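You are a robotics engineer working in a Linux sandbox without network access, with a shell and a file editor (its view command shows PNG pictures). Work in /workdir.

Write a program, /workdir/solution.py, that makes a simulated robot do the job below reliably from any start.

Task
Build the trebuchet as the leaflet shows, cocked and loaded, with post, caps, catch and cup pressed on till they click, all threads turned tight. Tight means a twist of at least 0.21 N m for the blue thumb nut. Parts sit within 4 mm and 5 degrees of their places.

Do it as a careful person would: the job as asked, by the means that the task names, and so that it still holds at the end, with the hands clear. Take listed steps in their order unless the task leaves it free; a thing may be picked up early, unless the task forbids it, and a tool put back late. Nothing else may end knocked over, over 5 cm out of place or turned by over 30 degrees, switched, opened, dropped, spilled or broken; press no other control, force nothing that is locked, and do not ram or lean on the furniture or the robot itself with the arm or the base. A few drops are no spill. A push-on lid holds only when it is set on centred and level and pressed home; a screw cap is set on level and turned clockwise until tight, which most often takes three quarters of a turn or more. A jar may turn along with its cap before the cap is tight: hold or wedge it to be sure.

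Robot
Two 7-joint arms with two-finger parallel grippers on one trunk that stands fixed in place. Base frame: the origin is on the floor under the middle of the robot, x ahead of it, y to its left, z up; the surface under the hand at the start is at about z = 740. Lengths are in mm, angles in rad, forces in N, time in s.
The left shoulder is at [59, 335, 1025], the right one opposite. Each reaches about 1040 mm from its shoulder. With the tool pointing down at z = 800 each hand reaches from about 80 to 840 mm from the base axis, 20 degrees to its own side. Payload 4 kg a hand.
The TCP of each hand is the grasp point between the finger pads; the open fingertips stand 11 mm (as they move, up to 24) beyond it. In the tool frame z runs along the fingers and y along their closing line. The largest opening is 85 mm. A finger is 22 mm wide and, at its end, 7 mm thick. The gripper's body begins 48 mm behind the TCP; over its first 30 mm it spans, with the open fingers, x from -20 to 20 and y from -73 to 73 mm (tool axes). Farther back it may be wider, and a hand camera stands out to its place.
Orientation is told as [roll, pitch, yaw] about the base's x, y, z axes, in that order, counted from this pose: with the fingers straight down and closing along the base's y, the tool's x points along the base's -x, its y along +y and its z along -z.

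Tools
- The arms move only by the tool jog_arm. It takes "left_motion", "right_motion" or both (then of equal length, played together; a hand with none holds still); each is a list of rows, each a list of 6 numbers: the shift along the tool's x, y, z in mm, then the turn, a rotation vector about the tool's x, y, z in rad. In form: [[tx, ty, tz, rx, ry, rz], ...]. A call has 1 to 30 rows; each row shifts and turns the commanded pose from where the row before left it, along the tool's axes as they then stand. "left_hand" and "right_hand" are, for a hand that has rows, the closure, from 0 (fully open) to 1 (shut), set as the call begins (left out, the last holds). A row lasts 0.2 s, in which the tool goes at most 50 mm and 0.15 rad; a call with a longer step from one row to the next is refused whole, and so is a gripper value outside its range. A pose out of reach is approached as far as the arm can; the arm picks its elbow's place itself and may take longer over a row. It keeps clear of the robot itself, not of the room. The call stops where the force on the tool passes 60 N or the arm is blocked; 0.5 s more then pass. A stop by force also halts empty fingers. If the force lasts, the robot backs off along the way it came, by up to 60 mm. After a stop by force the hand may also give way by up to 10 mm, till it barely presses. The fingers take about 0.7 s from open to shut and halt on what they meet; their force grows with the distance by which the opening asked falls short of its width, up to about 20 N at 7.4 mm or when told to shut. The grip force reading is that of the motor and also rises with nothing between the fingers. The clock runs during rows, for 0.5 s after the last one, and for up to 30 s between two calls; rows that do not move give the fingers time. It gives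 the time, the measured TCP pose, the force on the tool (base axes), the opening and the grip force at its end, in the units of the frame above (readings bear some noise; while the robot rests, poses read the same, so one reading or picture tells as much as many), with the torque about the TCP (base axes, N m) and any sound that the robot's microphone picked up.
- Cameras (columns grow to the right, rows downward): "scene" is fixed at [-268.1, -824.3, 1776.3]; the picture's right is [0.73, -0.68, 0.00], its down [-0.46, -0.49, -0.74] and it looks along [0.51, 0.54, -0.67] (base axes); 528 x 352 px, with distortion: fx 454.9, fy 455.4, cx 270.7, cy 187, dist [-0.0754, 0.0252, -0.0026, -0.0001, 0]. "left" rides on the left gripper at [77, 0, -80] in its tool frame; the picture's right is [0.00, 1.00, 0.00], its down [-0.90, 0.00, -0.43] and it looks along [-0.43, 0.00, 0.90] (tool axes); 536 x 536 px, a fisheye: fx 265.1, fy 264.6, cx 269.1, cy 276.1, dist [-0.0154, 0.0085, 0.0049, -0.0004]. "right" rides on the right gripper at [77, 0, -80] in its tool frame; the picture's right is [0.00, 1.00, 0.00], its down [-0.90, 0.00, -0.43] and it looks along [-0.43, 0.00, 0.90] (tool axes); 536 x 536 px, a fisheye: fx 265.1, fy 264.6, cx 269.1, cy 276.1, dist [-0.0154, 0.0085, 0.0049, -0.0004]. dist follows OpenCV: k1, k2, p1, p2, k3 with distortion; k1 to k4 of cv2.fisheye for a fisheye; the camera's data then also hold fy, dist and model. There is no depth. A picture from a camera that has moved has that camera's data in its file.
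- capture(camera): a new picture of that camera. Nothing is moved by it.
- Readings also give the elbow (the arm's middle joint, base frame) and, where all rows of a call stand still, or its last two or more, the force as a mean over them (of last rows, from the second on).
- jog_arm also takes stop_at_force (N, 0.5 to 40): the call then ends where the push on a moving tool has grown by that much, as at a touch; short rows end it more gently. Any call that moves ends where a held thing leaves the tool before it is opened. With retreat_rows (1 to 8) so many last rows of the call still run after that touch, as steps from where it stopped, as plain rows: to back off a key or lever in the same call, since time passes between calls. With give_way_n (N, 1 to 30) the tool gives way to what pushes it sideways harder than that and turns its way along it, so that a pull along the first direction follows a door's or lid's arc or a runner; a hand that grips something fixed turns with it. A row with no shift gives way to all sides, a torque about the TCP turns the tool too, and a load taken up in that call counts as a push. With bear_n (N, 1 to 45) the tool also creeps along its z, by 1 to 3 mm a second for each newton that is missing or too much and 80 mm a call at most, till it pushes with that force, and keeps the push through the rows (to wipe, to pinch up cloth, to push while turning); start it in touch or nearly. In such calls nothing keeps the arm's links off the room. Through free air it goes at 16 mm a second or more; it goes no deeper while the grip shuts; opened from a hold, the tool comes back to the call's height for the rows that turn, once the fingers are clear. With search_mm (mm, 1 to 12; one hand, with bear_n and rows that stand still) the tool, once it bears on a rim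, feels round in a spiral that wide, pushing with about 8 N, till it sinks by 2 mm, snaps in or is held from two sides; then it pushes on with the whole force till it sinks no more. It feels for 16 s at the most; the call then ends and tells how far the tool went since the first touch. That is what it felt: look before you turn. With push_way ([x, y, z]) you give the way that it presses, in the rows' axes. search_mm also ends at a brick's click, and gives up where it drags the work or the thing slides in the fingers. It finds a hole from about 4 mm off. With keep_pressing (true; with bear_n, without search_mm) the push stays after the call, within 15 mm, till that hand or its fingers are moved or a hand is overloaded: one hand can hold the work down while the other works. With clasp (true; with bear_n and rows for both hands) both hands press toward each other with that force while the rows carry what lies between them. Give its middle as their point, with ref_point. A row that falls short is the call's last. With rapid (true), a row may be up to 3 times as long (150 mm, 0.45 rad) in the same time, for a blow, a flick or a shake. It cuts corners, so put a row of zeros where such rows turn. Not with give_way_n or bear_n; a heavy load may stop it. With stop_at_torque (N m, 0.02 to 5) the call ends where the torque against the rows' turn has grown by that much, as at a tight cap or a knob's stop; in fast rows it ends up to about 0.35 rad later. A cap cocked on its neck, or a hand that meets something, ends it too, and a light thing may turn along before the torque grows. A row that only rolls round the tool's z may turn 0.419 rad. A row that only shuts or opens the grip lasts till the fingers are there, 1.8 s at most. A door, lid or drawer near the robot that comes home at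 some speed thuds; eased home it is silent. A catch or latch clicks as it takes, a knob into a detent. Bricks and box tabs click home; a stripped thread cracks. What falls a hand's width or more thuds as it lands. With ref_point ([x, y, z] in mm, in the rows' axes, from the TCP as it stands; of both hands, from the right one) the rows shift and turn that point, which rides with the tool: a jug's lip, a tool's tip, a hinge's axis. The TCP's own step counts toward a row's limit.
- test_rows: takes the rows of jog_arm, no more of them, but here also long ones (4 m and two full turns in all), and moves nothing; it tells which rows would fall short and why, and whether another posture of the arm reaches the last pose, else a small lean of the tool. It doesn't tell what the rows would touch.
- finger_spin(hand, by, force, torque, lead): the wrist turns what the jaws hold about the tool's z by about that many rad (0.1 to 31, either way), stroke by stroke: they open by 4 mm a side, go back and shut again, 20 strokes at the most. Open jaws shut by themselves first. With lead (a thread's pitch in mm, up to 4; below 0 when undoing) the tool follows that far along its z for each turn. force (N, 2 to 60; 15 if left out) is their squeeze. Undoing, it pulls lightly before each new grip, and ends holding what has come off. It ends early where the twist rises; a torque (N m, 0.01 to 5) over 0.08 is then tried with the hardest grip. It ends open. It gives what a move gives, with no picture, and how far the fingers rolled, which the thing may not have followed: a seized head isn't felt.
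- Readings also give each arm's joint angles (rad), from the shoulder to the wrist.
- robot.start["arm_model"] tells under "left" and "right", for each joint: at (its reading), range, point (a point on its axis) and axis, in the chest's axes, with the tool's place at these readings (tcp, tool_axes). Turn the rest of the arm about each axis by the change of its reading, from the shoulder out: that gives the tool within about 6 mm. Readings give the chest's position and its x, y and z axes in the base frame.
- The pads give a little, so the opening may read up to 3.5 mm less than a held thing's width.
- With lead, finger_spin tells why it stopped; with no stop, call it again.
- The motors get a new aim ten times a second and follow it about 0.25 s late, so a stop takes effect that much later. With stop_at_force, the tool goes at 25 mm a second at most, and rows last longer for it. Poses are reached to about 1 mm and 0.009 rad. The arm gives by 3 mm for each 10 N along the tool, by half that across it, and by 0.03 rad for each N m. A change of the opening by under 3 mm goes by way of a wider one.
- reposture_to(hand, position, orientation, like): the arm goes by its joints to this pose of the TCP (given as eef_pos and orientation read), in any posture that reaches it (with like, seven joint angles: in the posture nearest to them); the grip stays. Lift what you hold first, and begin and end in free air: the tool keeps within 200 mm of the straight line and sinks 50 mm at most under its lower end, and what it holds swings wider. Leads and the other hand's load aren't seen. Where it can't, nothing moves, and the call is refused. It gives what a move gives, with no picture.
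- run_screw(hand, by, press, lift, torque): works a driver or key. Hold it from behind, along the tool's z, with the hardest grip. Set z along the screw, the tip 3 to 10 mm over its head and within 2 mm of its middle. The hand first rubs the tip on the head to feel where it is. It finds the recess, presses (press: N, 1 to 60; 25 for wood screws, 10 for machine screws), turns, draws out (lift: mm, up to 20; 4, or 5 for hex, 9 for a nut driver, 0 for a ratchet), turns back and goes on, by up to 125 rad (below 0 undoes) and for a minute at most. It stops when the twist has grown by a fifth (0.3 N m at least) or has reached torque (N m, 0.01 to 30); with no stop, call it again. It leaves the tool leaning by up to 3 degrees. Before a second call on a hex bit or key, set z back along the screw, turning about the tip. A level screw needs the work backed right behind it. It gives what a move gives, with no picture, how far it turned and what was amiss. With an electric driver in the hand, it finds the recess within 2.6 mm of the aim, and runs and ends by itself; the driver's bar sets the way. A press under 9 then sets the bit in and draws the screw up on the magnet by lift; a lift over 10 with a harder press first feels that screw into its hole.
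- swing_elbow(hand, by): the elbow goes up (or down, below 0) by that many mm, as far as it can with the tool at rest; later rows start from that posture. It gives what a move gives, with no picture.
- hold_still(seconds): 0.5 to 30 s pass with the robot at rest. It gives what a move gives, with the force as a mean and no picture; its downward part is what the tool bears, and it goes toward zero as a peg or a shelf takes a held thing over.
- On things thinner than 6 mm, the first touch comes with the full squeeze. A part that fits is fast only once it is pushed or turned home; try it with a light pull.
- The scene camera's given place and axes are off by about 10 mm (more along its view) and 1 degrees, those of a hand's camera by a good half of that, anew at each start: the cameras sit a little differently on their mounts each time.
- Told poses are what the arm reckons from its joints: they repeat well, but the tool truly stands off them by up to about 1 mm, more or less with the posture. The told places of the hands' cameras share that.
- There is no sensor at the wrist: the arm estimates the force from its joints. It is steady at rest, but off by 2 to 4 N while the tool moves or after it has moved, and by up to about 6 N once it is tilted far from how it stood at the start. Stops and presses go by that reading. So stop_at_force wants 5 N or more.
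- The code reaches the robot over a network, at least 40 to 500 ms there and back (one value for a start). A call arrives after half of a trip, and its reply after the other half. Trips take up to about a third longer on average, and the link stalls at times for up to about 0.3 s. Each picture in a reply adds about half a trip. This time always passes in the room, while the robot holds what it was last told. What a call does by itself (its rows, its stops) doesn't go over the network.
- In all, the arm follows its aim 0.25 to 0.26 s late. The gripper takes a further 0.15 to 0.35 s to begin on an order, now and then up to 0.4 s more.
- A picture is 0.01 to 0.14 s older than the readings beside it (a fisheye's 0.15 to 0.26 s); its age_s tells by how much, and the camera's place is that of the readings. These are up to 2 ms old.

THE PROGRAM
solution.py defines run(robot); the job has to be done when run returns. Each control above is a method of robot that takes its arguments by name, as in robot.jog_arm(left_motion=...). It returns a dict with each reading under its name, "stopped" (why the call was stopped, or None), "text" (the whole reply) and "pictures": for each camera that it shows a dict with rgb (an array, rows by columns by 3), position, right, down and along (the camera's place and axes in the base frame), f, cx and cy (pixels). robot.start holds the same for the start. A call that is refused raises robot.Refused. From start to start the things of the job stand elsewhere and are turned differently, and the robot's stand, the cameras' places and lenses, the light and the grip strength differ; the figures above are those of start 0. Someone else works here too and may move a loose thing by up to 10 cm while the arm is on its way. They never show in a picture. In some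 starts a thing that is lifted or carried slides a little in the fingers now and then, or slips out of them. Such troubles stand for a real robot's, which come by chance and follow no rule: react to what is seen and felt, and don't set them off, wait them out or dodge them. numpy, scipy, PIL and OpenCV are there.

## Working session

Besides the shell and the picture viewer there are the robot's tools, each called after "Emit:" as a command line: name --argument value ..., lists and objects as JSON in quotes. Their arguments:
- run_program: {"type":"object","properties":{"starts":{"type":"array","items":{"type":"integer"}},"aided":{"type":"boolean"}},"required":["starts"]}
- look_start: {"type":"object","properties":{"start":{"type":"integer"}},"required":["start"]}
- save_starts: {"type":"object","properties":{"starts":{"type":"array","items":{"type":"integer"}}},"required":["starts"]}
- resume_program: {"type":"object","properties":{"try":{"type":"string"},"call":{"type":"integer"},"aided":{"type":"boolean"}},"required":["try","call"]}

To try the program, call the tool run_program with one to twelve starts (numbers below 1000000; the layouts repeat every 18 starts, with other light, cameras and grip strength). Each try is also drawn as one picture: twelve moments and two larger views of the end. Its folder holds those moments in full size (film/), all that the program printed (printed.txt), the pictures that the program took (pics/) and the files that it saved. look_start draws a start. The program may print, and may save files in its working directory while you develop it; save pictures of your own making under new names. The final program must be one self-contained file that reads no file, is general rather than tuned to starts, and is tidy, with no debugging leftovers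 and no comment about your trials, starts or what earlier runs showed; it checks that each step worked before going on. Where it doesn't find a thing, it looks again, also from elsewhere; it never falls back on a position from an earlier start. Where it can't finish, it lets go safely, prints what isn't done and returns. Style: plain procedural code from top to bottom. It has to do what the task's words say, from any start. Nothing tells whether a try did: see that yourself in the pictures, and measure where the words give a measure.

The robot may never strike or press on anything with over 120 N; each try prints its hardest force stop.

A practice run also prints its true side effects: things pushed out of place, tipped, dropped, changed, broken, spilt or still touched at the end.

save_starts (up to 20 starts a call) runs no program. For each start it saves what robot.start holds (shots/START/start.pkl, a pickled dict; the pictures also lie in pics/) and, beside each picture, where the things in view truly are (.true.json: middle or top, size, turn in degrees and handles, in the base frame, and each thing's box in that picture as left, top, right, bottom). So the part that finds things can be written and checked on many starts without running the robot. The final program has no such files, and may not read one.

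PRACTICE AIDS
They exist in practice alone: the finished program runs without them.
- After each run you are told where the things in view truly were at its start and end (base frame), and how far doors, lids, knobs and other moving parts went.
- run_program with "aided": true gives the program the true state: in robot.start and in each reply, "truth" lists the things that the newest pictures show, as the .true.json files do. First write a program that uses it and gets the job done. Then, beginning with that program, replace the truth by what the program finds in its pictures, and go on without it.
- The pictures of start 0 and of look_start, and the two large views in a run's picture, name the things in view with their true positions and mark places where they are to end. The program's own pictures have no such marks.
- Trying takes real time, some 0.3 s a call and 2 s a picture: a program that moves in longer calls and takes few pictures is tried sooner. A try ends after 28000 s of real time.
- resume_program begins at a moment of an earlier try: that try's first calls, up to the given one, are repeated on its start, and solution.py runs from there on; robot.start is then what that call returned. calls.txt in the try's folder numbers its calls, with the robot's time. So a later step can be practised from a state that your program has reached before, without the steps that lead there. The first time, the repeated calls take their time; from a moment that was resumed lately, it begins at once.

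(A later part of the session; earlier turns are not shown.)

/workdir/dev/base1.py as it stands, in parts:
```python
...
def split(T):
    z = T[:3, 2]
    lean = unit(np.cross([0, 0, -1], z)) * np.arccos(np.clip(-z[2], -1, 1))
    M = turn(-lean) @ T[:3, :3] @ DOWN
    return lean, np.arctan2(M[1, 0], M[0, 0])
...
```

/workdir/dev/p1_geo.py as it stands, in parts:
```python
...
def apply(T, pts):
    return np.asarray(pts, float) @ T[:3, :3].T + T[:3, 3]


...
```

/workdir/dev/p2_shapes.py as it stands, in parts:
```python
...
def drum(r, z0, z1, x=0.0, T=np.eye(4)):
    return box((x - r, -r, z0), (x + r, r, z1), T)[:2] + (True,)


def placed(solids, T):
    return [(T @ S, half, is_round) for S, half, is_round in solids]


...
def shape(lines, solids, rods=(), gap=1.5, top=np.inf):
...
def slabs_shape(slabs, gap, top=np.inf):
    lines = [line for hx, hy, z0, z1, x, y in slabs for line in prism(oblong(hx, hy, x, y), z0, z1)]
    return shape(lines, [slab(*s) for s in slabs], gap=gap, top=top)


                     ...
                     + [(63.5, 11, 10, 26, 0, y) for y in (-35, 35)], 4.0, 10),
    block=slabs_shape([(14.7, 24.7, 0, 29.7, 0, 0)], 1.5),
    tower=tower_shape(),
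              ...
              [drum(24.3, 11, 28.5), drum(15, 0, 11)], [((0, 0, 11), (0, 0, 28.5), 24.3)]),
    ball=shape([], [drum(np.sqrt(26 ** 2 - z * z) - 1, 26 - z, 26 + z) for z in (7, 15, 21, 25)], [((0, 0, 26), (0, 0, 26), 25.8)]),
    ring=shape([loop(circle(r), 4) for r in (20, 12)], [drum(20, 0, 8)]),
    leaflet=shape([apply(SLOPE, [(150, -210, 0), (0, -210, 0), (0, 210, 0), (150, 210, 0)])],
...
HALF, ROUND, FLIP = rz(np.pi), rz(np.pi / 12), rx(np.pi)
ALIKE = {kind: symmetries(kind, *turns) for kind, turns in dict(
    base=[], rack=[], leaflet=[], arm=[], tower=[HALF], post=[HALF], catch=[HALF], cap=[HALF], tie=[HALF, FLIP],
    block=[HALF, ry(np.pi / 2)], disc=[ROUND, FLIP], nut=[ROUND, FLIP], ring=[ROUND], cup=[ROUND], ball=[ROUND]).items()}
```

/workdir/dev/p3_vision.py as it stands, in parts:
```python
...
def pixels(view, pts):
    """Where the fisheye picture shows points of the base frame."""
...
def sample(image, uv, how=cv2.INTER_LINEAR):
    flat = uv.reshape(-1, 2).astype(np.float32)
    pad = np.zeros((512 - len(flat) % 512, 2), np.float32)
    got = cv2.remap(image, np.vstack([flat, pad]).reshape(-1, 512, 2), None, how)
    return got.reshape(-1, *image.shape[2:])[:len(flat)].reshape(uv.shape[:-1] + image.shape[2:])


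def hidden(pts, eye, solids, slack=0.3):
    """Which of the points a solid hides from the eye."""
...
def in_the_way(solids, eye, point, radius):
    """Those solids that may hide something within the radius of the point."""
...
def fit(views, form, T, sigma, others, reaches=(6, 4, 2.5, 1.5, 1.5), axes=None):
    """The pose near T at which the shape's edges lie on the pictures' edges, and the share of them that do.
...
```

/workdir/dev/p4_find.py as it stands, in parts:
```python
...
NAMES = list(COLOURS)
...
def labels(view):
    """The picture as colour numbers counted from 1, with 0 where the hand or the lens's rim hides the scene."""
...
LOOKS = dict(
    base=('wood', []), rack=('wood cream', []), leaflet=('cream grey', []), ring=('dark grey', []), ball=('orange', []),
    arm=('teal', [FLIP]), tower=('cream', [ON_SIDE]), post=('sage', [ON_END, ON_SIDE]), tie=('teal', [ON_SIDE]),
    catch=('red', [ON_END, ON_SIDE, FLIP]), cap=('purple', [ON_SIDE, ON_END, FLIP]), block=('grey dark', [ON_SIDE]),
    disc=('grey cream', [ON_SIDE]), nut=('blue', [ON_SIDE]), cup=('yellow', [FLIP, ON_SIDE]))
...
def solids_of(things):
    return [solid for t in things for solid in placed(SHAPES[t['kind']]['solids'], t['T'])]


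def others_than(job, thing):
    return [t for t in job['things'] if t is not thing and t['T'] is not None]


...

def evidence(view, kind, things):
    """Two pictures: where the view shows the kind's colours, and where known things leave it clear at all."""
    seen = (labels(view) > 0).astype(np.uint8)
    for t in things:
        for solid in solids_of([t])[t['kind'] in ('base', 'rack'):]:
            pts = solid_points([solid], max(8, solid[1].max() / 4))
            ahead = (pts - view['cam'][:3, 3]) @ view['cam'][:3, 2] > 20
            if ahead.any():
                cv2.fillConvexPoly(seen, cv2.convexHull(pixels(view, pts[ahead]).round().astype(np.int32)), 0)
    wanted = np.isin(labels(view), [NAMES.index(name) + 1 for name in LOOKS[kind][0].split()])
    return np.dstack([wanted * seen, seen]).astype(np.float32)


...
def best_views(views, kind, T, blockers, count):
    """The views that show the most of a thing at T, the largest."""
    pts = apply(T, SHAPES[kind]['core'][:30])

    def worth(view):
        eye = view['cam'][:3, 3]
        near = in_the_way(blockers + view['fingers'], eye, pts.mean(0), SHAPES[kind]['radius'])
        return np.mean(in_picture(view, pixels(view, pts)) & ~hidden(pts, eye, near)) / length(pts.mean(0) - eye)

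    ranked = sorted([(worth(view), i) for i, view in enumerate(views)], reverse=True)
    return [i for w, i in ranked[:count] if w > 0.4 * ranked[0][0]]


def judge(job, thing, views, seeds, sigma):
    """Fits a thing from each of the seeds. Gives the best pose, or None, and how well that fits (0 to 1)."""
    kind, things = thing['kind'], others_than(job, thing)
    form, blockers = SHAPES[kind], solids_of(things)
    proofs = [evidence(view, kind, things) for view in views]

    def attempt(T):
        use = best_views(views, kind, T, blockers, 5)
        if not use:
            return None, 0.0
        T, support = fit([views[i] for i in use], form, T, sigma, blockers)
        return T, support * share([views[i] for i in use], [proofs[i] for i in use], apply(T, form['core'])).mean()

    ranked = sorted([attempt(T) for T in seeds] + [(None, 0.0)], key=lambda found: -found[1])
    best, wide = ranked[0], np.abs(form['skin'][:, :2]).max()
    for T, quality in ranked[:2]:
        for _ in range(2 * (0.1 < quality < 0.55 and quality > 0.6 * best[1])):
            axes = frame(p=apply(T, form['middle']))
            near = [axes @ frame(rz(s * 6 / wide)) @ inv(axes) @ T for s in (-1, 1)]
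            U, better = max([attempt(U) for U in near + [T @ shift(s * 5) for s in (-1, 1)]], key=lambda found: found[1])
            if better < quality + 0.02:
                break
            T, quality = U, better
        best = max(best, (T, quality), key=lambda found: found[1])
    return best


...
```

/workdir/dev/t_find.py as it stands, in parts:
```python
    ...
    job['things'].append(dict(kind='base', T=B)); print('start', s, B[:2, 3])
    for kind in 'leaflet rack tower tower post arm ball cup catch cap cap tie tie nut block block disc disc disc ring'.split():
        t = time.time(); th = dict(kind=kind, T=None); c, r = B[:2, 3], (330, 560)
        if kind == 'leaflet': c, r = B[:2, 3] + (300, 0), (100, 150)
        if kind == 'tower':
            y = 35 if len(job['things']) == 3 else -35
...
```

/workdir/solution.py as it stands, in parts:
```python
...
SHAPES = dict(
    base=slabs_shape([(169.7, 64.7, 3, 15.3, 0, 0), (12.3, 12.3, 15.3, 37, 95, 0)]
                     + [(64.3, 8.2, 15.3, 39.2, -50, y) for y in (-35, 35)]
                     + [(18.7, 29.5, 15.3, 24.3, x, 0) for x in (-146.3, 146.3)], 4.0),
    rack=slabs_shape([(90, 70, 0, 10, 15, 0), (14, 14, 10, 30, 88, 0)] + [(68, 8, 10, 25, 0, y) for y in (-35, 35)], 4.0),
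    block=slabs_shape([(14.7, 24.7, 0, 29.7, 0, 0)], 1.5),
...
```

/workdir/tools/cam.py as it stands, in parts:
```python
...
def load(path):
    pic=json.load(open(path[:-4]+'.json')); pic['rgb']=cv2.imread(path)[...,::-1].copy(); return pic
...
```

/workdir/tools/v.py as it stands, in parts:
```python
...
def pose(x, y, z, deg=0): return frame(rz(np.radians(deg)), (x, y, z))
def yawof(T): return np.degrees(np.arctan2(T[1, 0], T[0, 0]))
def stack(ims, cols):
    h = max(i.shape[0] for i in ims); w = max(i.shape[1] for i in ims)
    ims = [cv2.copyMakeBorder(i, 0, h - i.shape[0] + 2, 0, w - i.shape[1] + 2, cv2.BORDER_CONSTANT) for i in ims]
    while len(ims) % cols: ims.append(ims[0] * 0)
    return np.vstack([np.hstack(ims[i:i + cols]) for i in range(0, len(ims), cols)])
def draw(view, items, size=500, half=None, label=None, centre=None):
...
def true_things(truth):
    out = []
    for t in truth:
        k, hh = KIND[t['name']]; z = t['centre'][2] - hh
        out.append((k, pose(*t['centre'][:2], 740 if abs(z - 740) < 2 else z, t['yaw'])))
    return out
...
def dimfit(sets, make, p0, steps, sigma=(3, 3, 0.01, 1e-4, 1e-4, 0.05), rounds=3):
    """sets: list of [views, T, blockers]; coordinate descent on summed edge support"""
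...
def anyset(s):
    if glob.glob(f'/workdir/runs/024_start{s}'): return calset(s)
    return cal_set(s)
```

View /workdir/tmp/a.png

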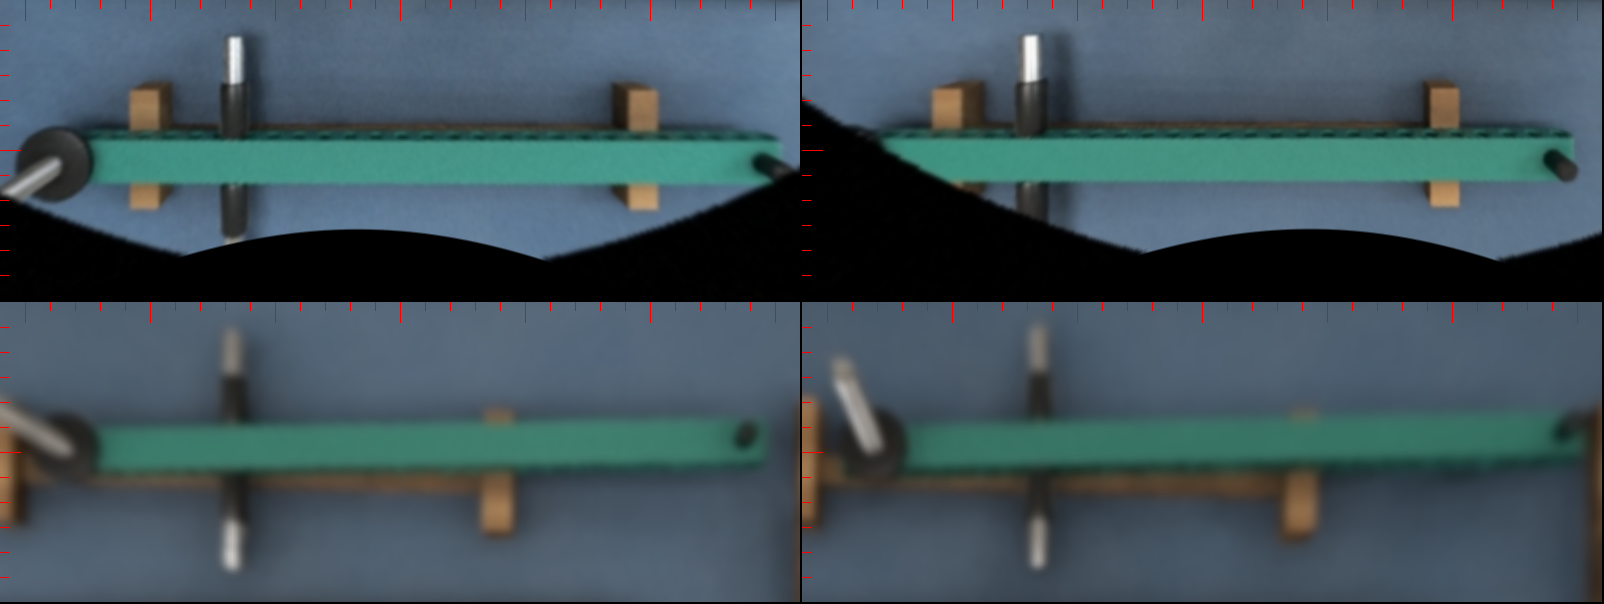

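```bash
cd /workdir; cat > tmp/t.py <<'E'
exec(open('/workdir/tools/v.py').read())
def make(x, bx, by, h, sy, sh):
    return slabs_shape([(bx, by, 0, h, s*x, 0) for s in (-1,1)] + [(x-bx, sy, 0, sh, 0, 0)], 2.0)
sets=[]
for s in (23,24):
    V, truth, B = anyset(s); TT = true_things(truth); A=[T for k,T in TT if k=='arm'][0]
    A, q = judge(dict(things=[]), dict(kind='arm',T=None), V, [A], FREE)
    U=[V[i] for i in best_views(V,'arm',A,[],6)]
    sets.append([U, pose(*A[:2,3],740,yawof(A)), placed(SHAPES['arm']['solids'],A)])
p = dimfit(sets, make, dict(x=98.5,bx=6,by=24,h=12,sy=8,sh=4), dict(x=.7,bx=.5,by=1,h=.7,sy=1.5,sh=1))
ims=[draw(v, [(make(**p), T, bl)], size=500) for U,T,bl in sets for v in U[:3]]
cv2.imwrite('tmp/a.png', stack([i[150:350] for i in ims],3))
E
python3 tmp/t.py
```

```text
0.311 {'x': 98.5, 'bx': 6.0, 'by': 25.0, 'h': 12.0, 'sy': 8.0, 'sh': 1.0}
0.317 {'x': 98.5, 'bx': 6.0, 'by': 25.5, 'h': 12.0, 'sy': 8.0, 'sh': 1.0}
0.333 {'x': 98.5, 'bx': 5.8, 'by': 25.8, 'h': 12.0, 'sy': 8.0, 'sh': 1.3}
```

View /workdir/tmp/a.png

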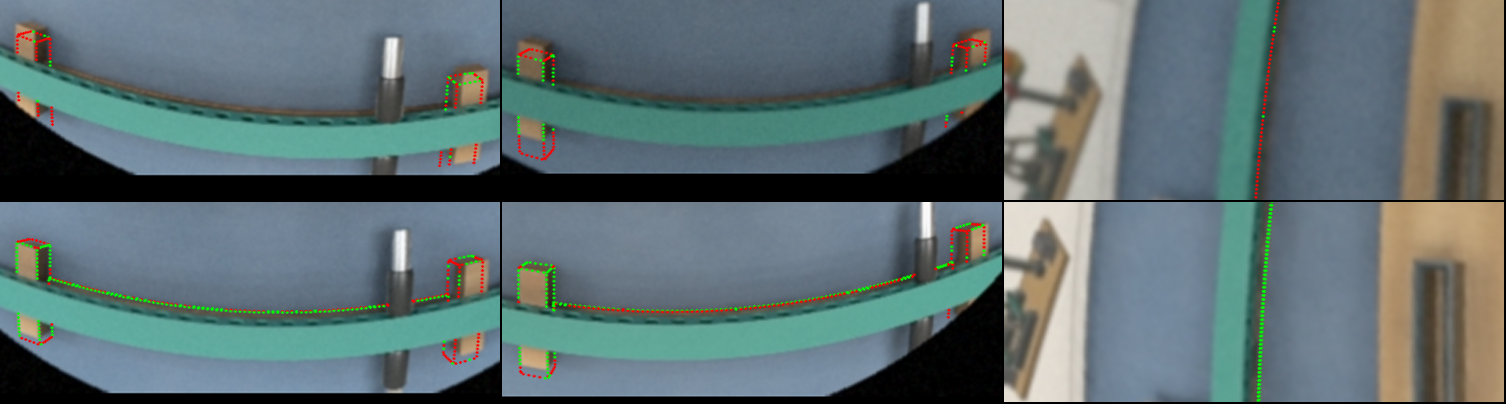

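```bash
cd /workdir; python3 - <<'E'
p=open('dev/p2_shapes.py').read()
p=p.replace("    block=slabs_shape(","    rest=slabs_shape([(6, 25, 0, 12, x, 0) for x in (-100, 100)] + [(94, 6, 0, 3, 0, 0)], 2.0),\n    block=slabs_shape(")
a=p.index("    ball=shape("); b=p.index("    ring=shape(")
p=p[:a]+"""    ball=shape([], [drum(r, 26 - z, 26 + z) for r, z in ((25.2, 5), (23, 11), (19, 17), (13, 22), (3, 25.8))],
               [((0, 0, 26), (0, 0, 26), 25.8)]),
"""+p[b:]
p=p.replace("base=[], rack=[], leaflet=[], arm=[],","base=[], rack=[], rest=[HALF], leaflet=[], arm=[],")
open('dev/p2_shapes.py','w').write(p)

p=open('dev/p4_find.py').read()
p=p.replace("    base=('wood', []), rack=('wood cream', []), leaflet=('cream grey', []), ring=('dark grey', []), ball=('orange', []),\n",
"    base=('wood', []), rack=('wood cream', []), rest=('wood cream', []), leaflet=('cream grey', []),\n    ring=('dark grey', []), ball=('orange', []),\n")
p=p.replace("""    wanted = np.isin(labels(view), [NAMES.index(name) + 1 for name in LOOKS[kind][0].split()])
    return np.dstack([wanted * seen, seen])""","""    return np.dstack([coloured(labels(view), kind) * seen, seen])""")
p=p.replace("def evidence(view","""def coloured(label, kind):
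    return np.isin(label, [NAMES.index(name) + 1 for name in LOOKS[kind][0].split()])


def evidence(view""")
a=p.index("def judge(job"); b=p.index("    ranked = sorted([attempt(T)")
p=p[:a]+'''def filled(views, kind, T, blockers):
    """The share of a thing at T that the views show in its colours."""
    pts, right, seen = apply(T, SHAPES[kind]['core']), 0, 3
    for view in views:
        eye, label = view['cam'][:3, 3], sample(labels(view), pixels(view, pts), cv2.INTER_NEAREST)
        label = label[(label > 0) & ~hidden(pts, eye, in_the_way(blockers, eye, pts.mean(0), SHAPES[kind]['radius']))]
        right, seen = right + coloured(label, kind).sum(), seen + len(label)
    return right / seen


def judge(job, thing, views, seeds, sigma):
    """Fits a thing from each of the seeds. Gives the best pose, or None, and how well that fits (0 to 1)."""
    kind, blockers = thing['kind'], solids_of(others_than(job, thing))
    form = SHAPES[kind]

    def attempt(T):
        use = best_views(views, kind, T, blockers, 5)
        if not use:
            return None, 0.0
        T, support = fit(use, form, T, sigma, blockers)
        return T, support * filled(use, kind, T, blockers)

'''+p[b:]
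p=p.replace("return [i for w, i in ranked[:count] if w > 0.4 * ranked[0][0]]","return [views[i] for w, i in ranked[:count] if w > 0.4 * ranked[0][0]]")
open('dev/p4_find.py','w').write(p)
E
sed -i "s/post arm ball/post arm rest ball/" dev/t_find.py; sed -i "s/^        if kind == 'tower':/        if kind == 'rest': c, r = job['things'][-1]['T'][:2, 3], (60, 110)\n        if kind == 'tower':/" dev/t_find.py
python3 dev/t_find.py 23 33 > tmp/o1 & python3 dev/t_find.py 29 18 > tmp/o2; wait; cat tmp/o1 tmp/o2 | awk '/start/{printf "\n%s\n",$0;next} /leaflet|rack|tower|post|arm|rest/{print;next} {printf "%s %s; ",$1,$2}' | tr -s ' '
python3 - <<'E'
import json, numpy as np
for s in range(18):
    t=[t for c in ('scene','left','right') for t in json.load(open(f'/workdir/shots/{s}/pics/000_{c}.true.json'))['things'] if t['name']=='trebuchet base'][0]
    x,y=t['centre'][:2]; print(s,int(x),int(y),int(np.linalg.norm([x-59,y+115-335,740+232+309.5-1025])),end=' | ')
E
```

```text
start 23 [ 591.63 -106.29]
 leaflet 0.80 [ 823. -108. 740.] -1 t 2.3
 rack 0.70 [694. 221. 740.] -87 t 2.1
 tower 0.56 [728. 223. 752.] -87 err [-0. -0.8 1.6] 0.3 t 4.9
 tower 0.66 [659. 220. 751.] -87 err [ 0.8 -0.4 0.8] 0.4 t 4.0
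 post 0.56 [691. 247. 750.] 33 err [ 1.1 -0.9 0.3] 1.6 t 3.3
 arm 0.44 [ 736. -113. 752.] -92 err [ 0.1 -0.5 -0.2] 1.2 t 4.6
 rest 0.39 [ 736. -110. 740.] 88 t 2.1
ball 0.81; cup 0.86; catch 0.81; cap 0.84; cap 0.77; tie 0.88; tie 0.87; nut 0.73; block 0.77; block 0.64; disc 0.82; disc 0.76; disc 0.75; ring 0.54; 
start 33 [610.88 -82.8 ]
 leaflet 0.75 [831. -59. 740.] -0 t 2.1
 rack 0.70 [626. 285. 740.] -80 t 1.4
 tower 0.67 [661. 291. 751.] -80 err [0.4 0.9 0.9] 0.3 t 1.0
 tower 0.67 [592. 278. 751.] -80 err [0.5 0.4 1.1] 0.3 t 3.3
 post 0.63 [624. 125. 740.] 84 err [0.6 0.8 0. ] 1.5 t 3.2
 arm 0.48 [748. -45. 752.] -88 err [-0.1 0.3 -0.4] 1.5 t 3.2
 rest 0.35 [747. -42. 740.] 92 t 1.9
ball 0.82; cup 0.59; catch 0.74; cap 0.81; cap 0.81; tie 0.79; tie 0.77; nut 0.60; block 0.78; block 0.76; disc 0.82; disc 0.77; disc 0.77; ring 0.35; 
start 29 [506.34 0.9 ]
 leaflet 0.70 [733. 15. 740.] 1 t 2.2
 rack 0.62 [589. 346. 740.] -90 t 2.0
 tower 0.60 [624. 346. 750.] -90 err [1.3 1.5 0.1] 0.1 t 1.1
 tower 0.57 [554. 345. 750.] -90 err [1.6 1.1 0.1] 0.6 t 4.1
 post 0.54 [362. 124. 740.] 179 err [0.1 0.2 0. ] 1.7 t 3.9
 arm 0.48 [638. 79. 751.] 90 err [-0.2 0.7 -0.9] 3.4 t 4.9
 rest 0.51 [633. 19. 740.] 92 t 2.4
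ball 0.92; cup 0.86; catch 0.71; cap 0.75; cap 0.70; tie 0.80; tie 0.72; nut 0.81; block 0.73; block 0.71; disc 0.82; disc 0.79; disc 0.73; ring 0.43; 
start 18 [469.59 -32.52]
 leaflet 0.68 [673. -50. 740.] 2 t 1.8
 rack 0.53 [560. 289. 740.] -102 t 2.6
 tower 0.45 [595. 281. 747.] -105 err [ 2.2 2.2 -2.7] 2.5 t 3.4
 tower 0.50 [526. 297. 752.] -103 err [-1.4 2.7 1.9] 0.7 t 3.8
 post 0.52 [336. 330. 740.] 158 err [-0.2 1. 0. ] 1.4 t 3.6
 arm 0.41 [606. -51. 747.] -90 err [ 3.3 1.7 -5.3] 0.9 t 3.4
 rest 0.32 [607. -47. 740.] 90 t 2.1
ball 0.79; cup 0.74; catch 0.69; cap 0.76; cap 0.75; tie 0.79; tie 0.63; nut 0.72; block 0.77; block 0.74; disc 0.78; disc 0.78; disc 0.77; ring 0.50; 0 470 -33 546 | 1 557 -50 621 | 2 564 -58 630 | 3 595 8 630 | 4 519 -87 609 | 5 592 -106 675 | 6 645 60 659 | 7 589 -103 671 | 8 571 73 591 | 9 507 -140 629 | 10 566 -73 639 | 11 507 0 561 | 12 520 -41 588 | 13 566 16 603 | 14 616 10 648 | 15 611 -82 679 | 16 567 -43 626 | 17 598 -49 654 | 
```

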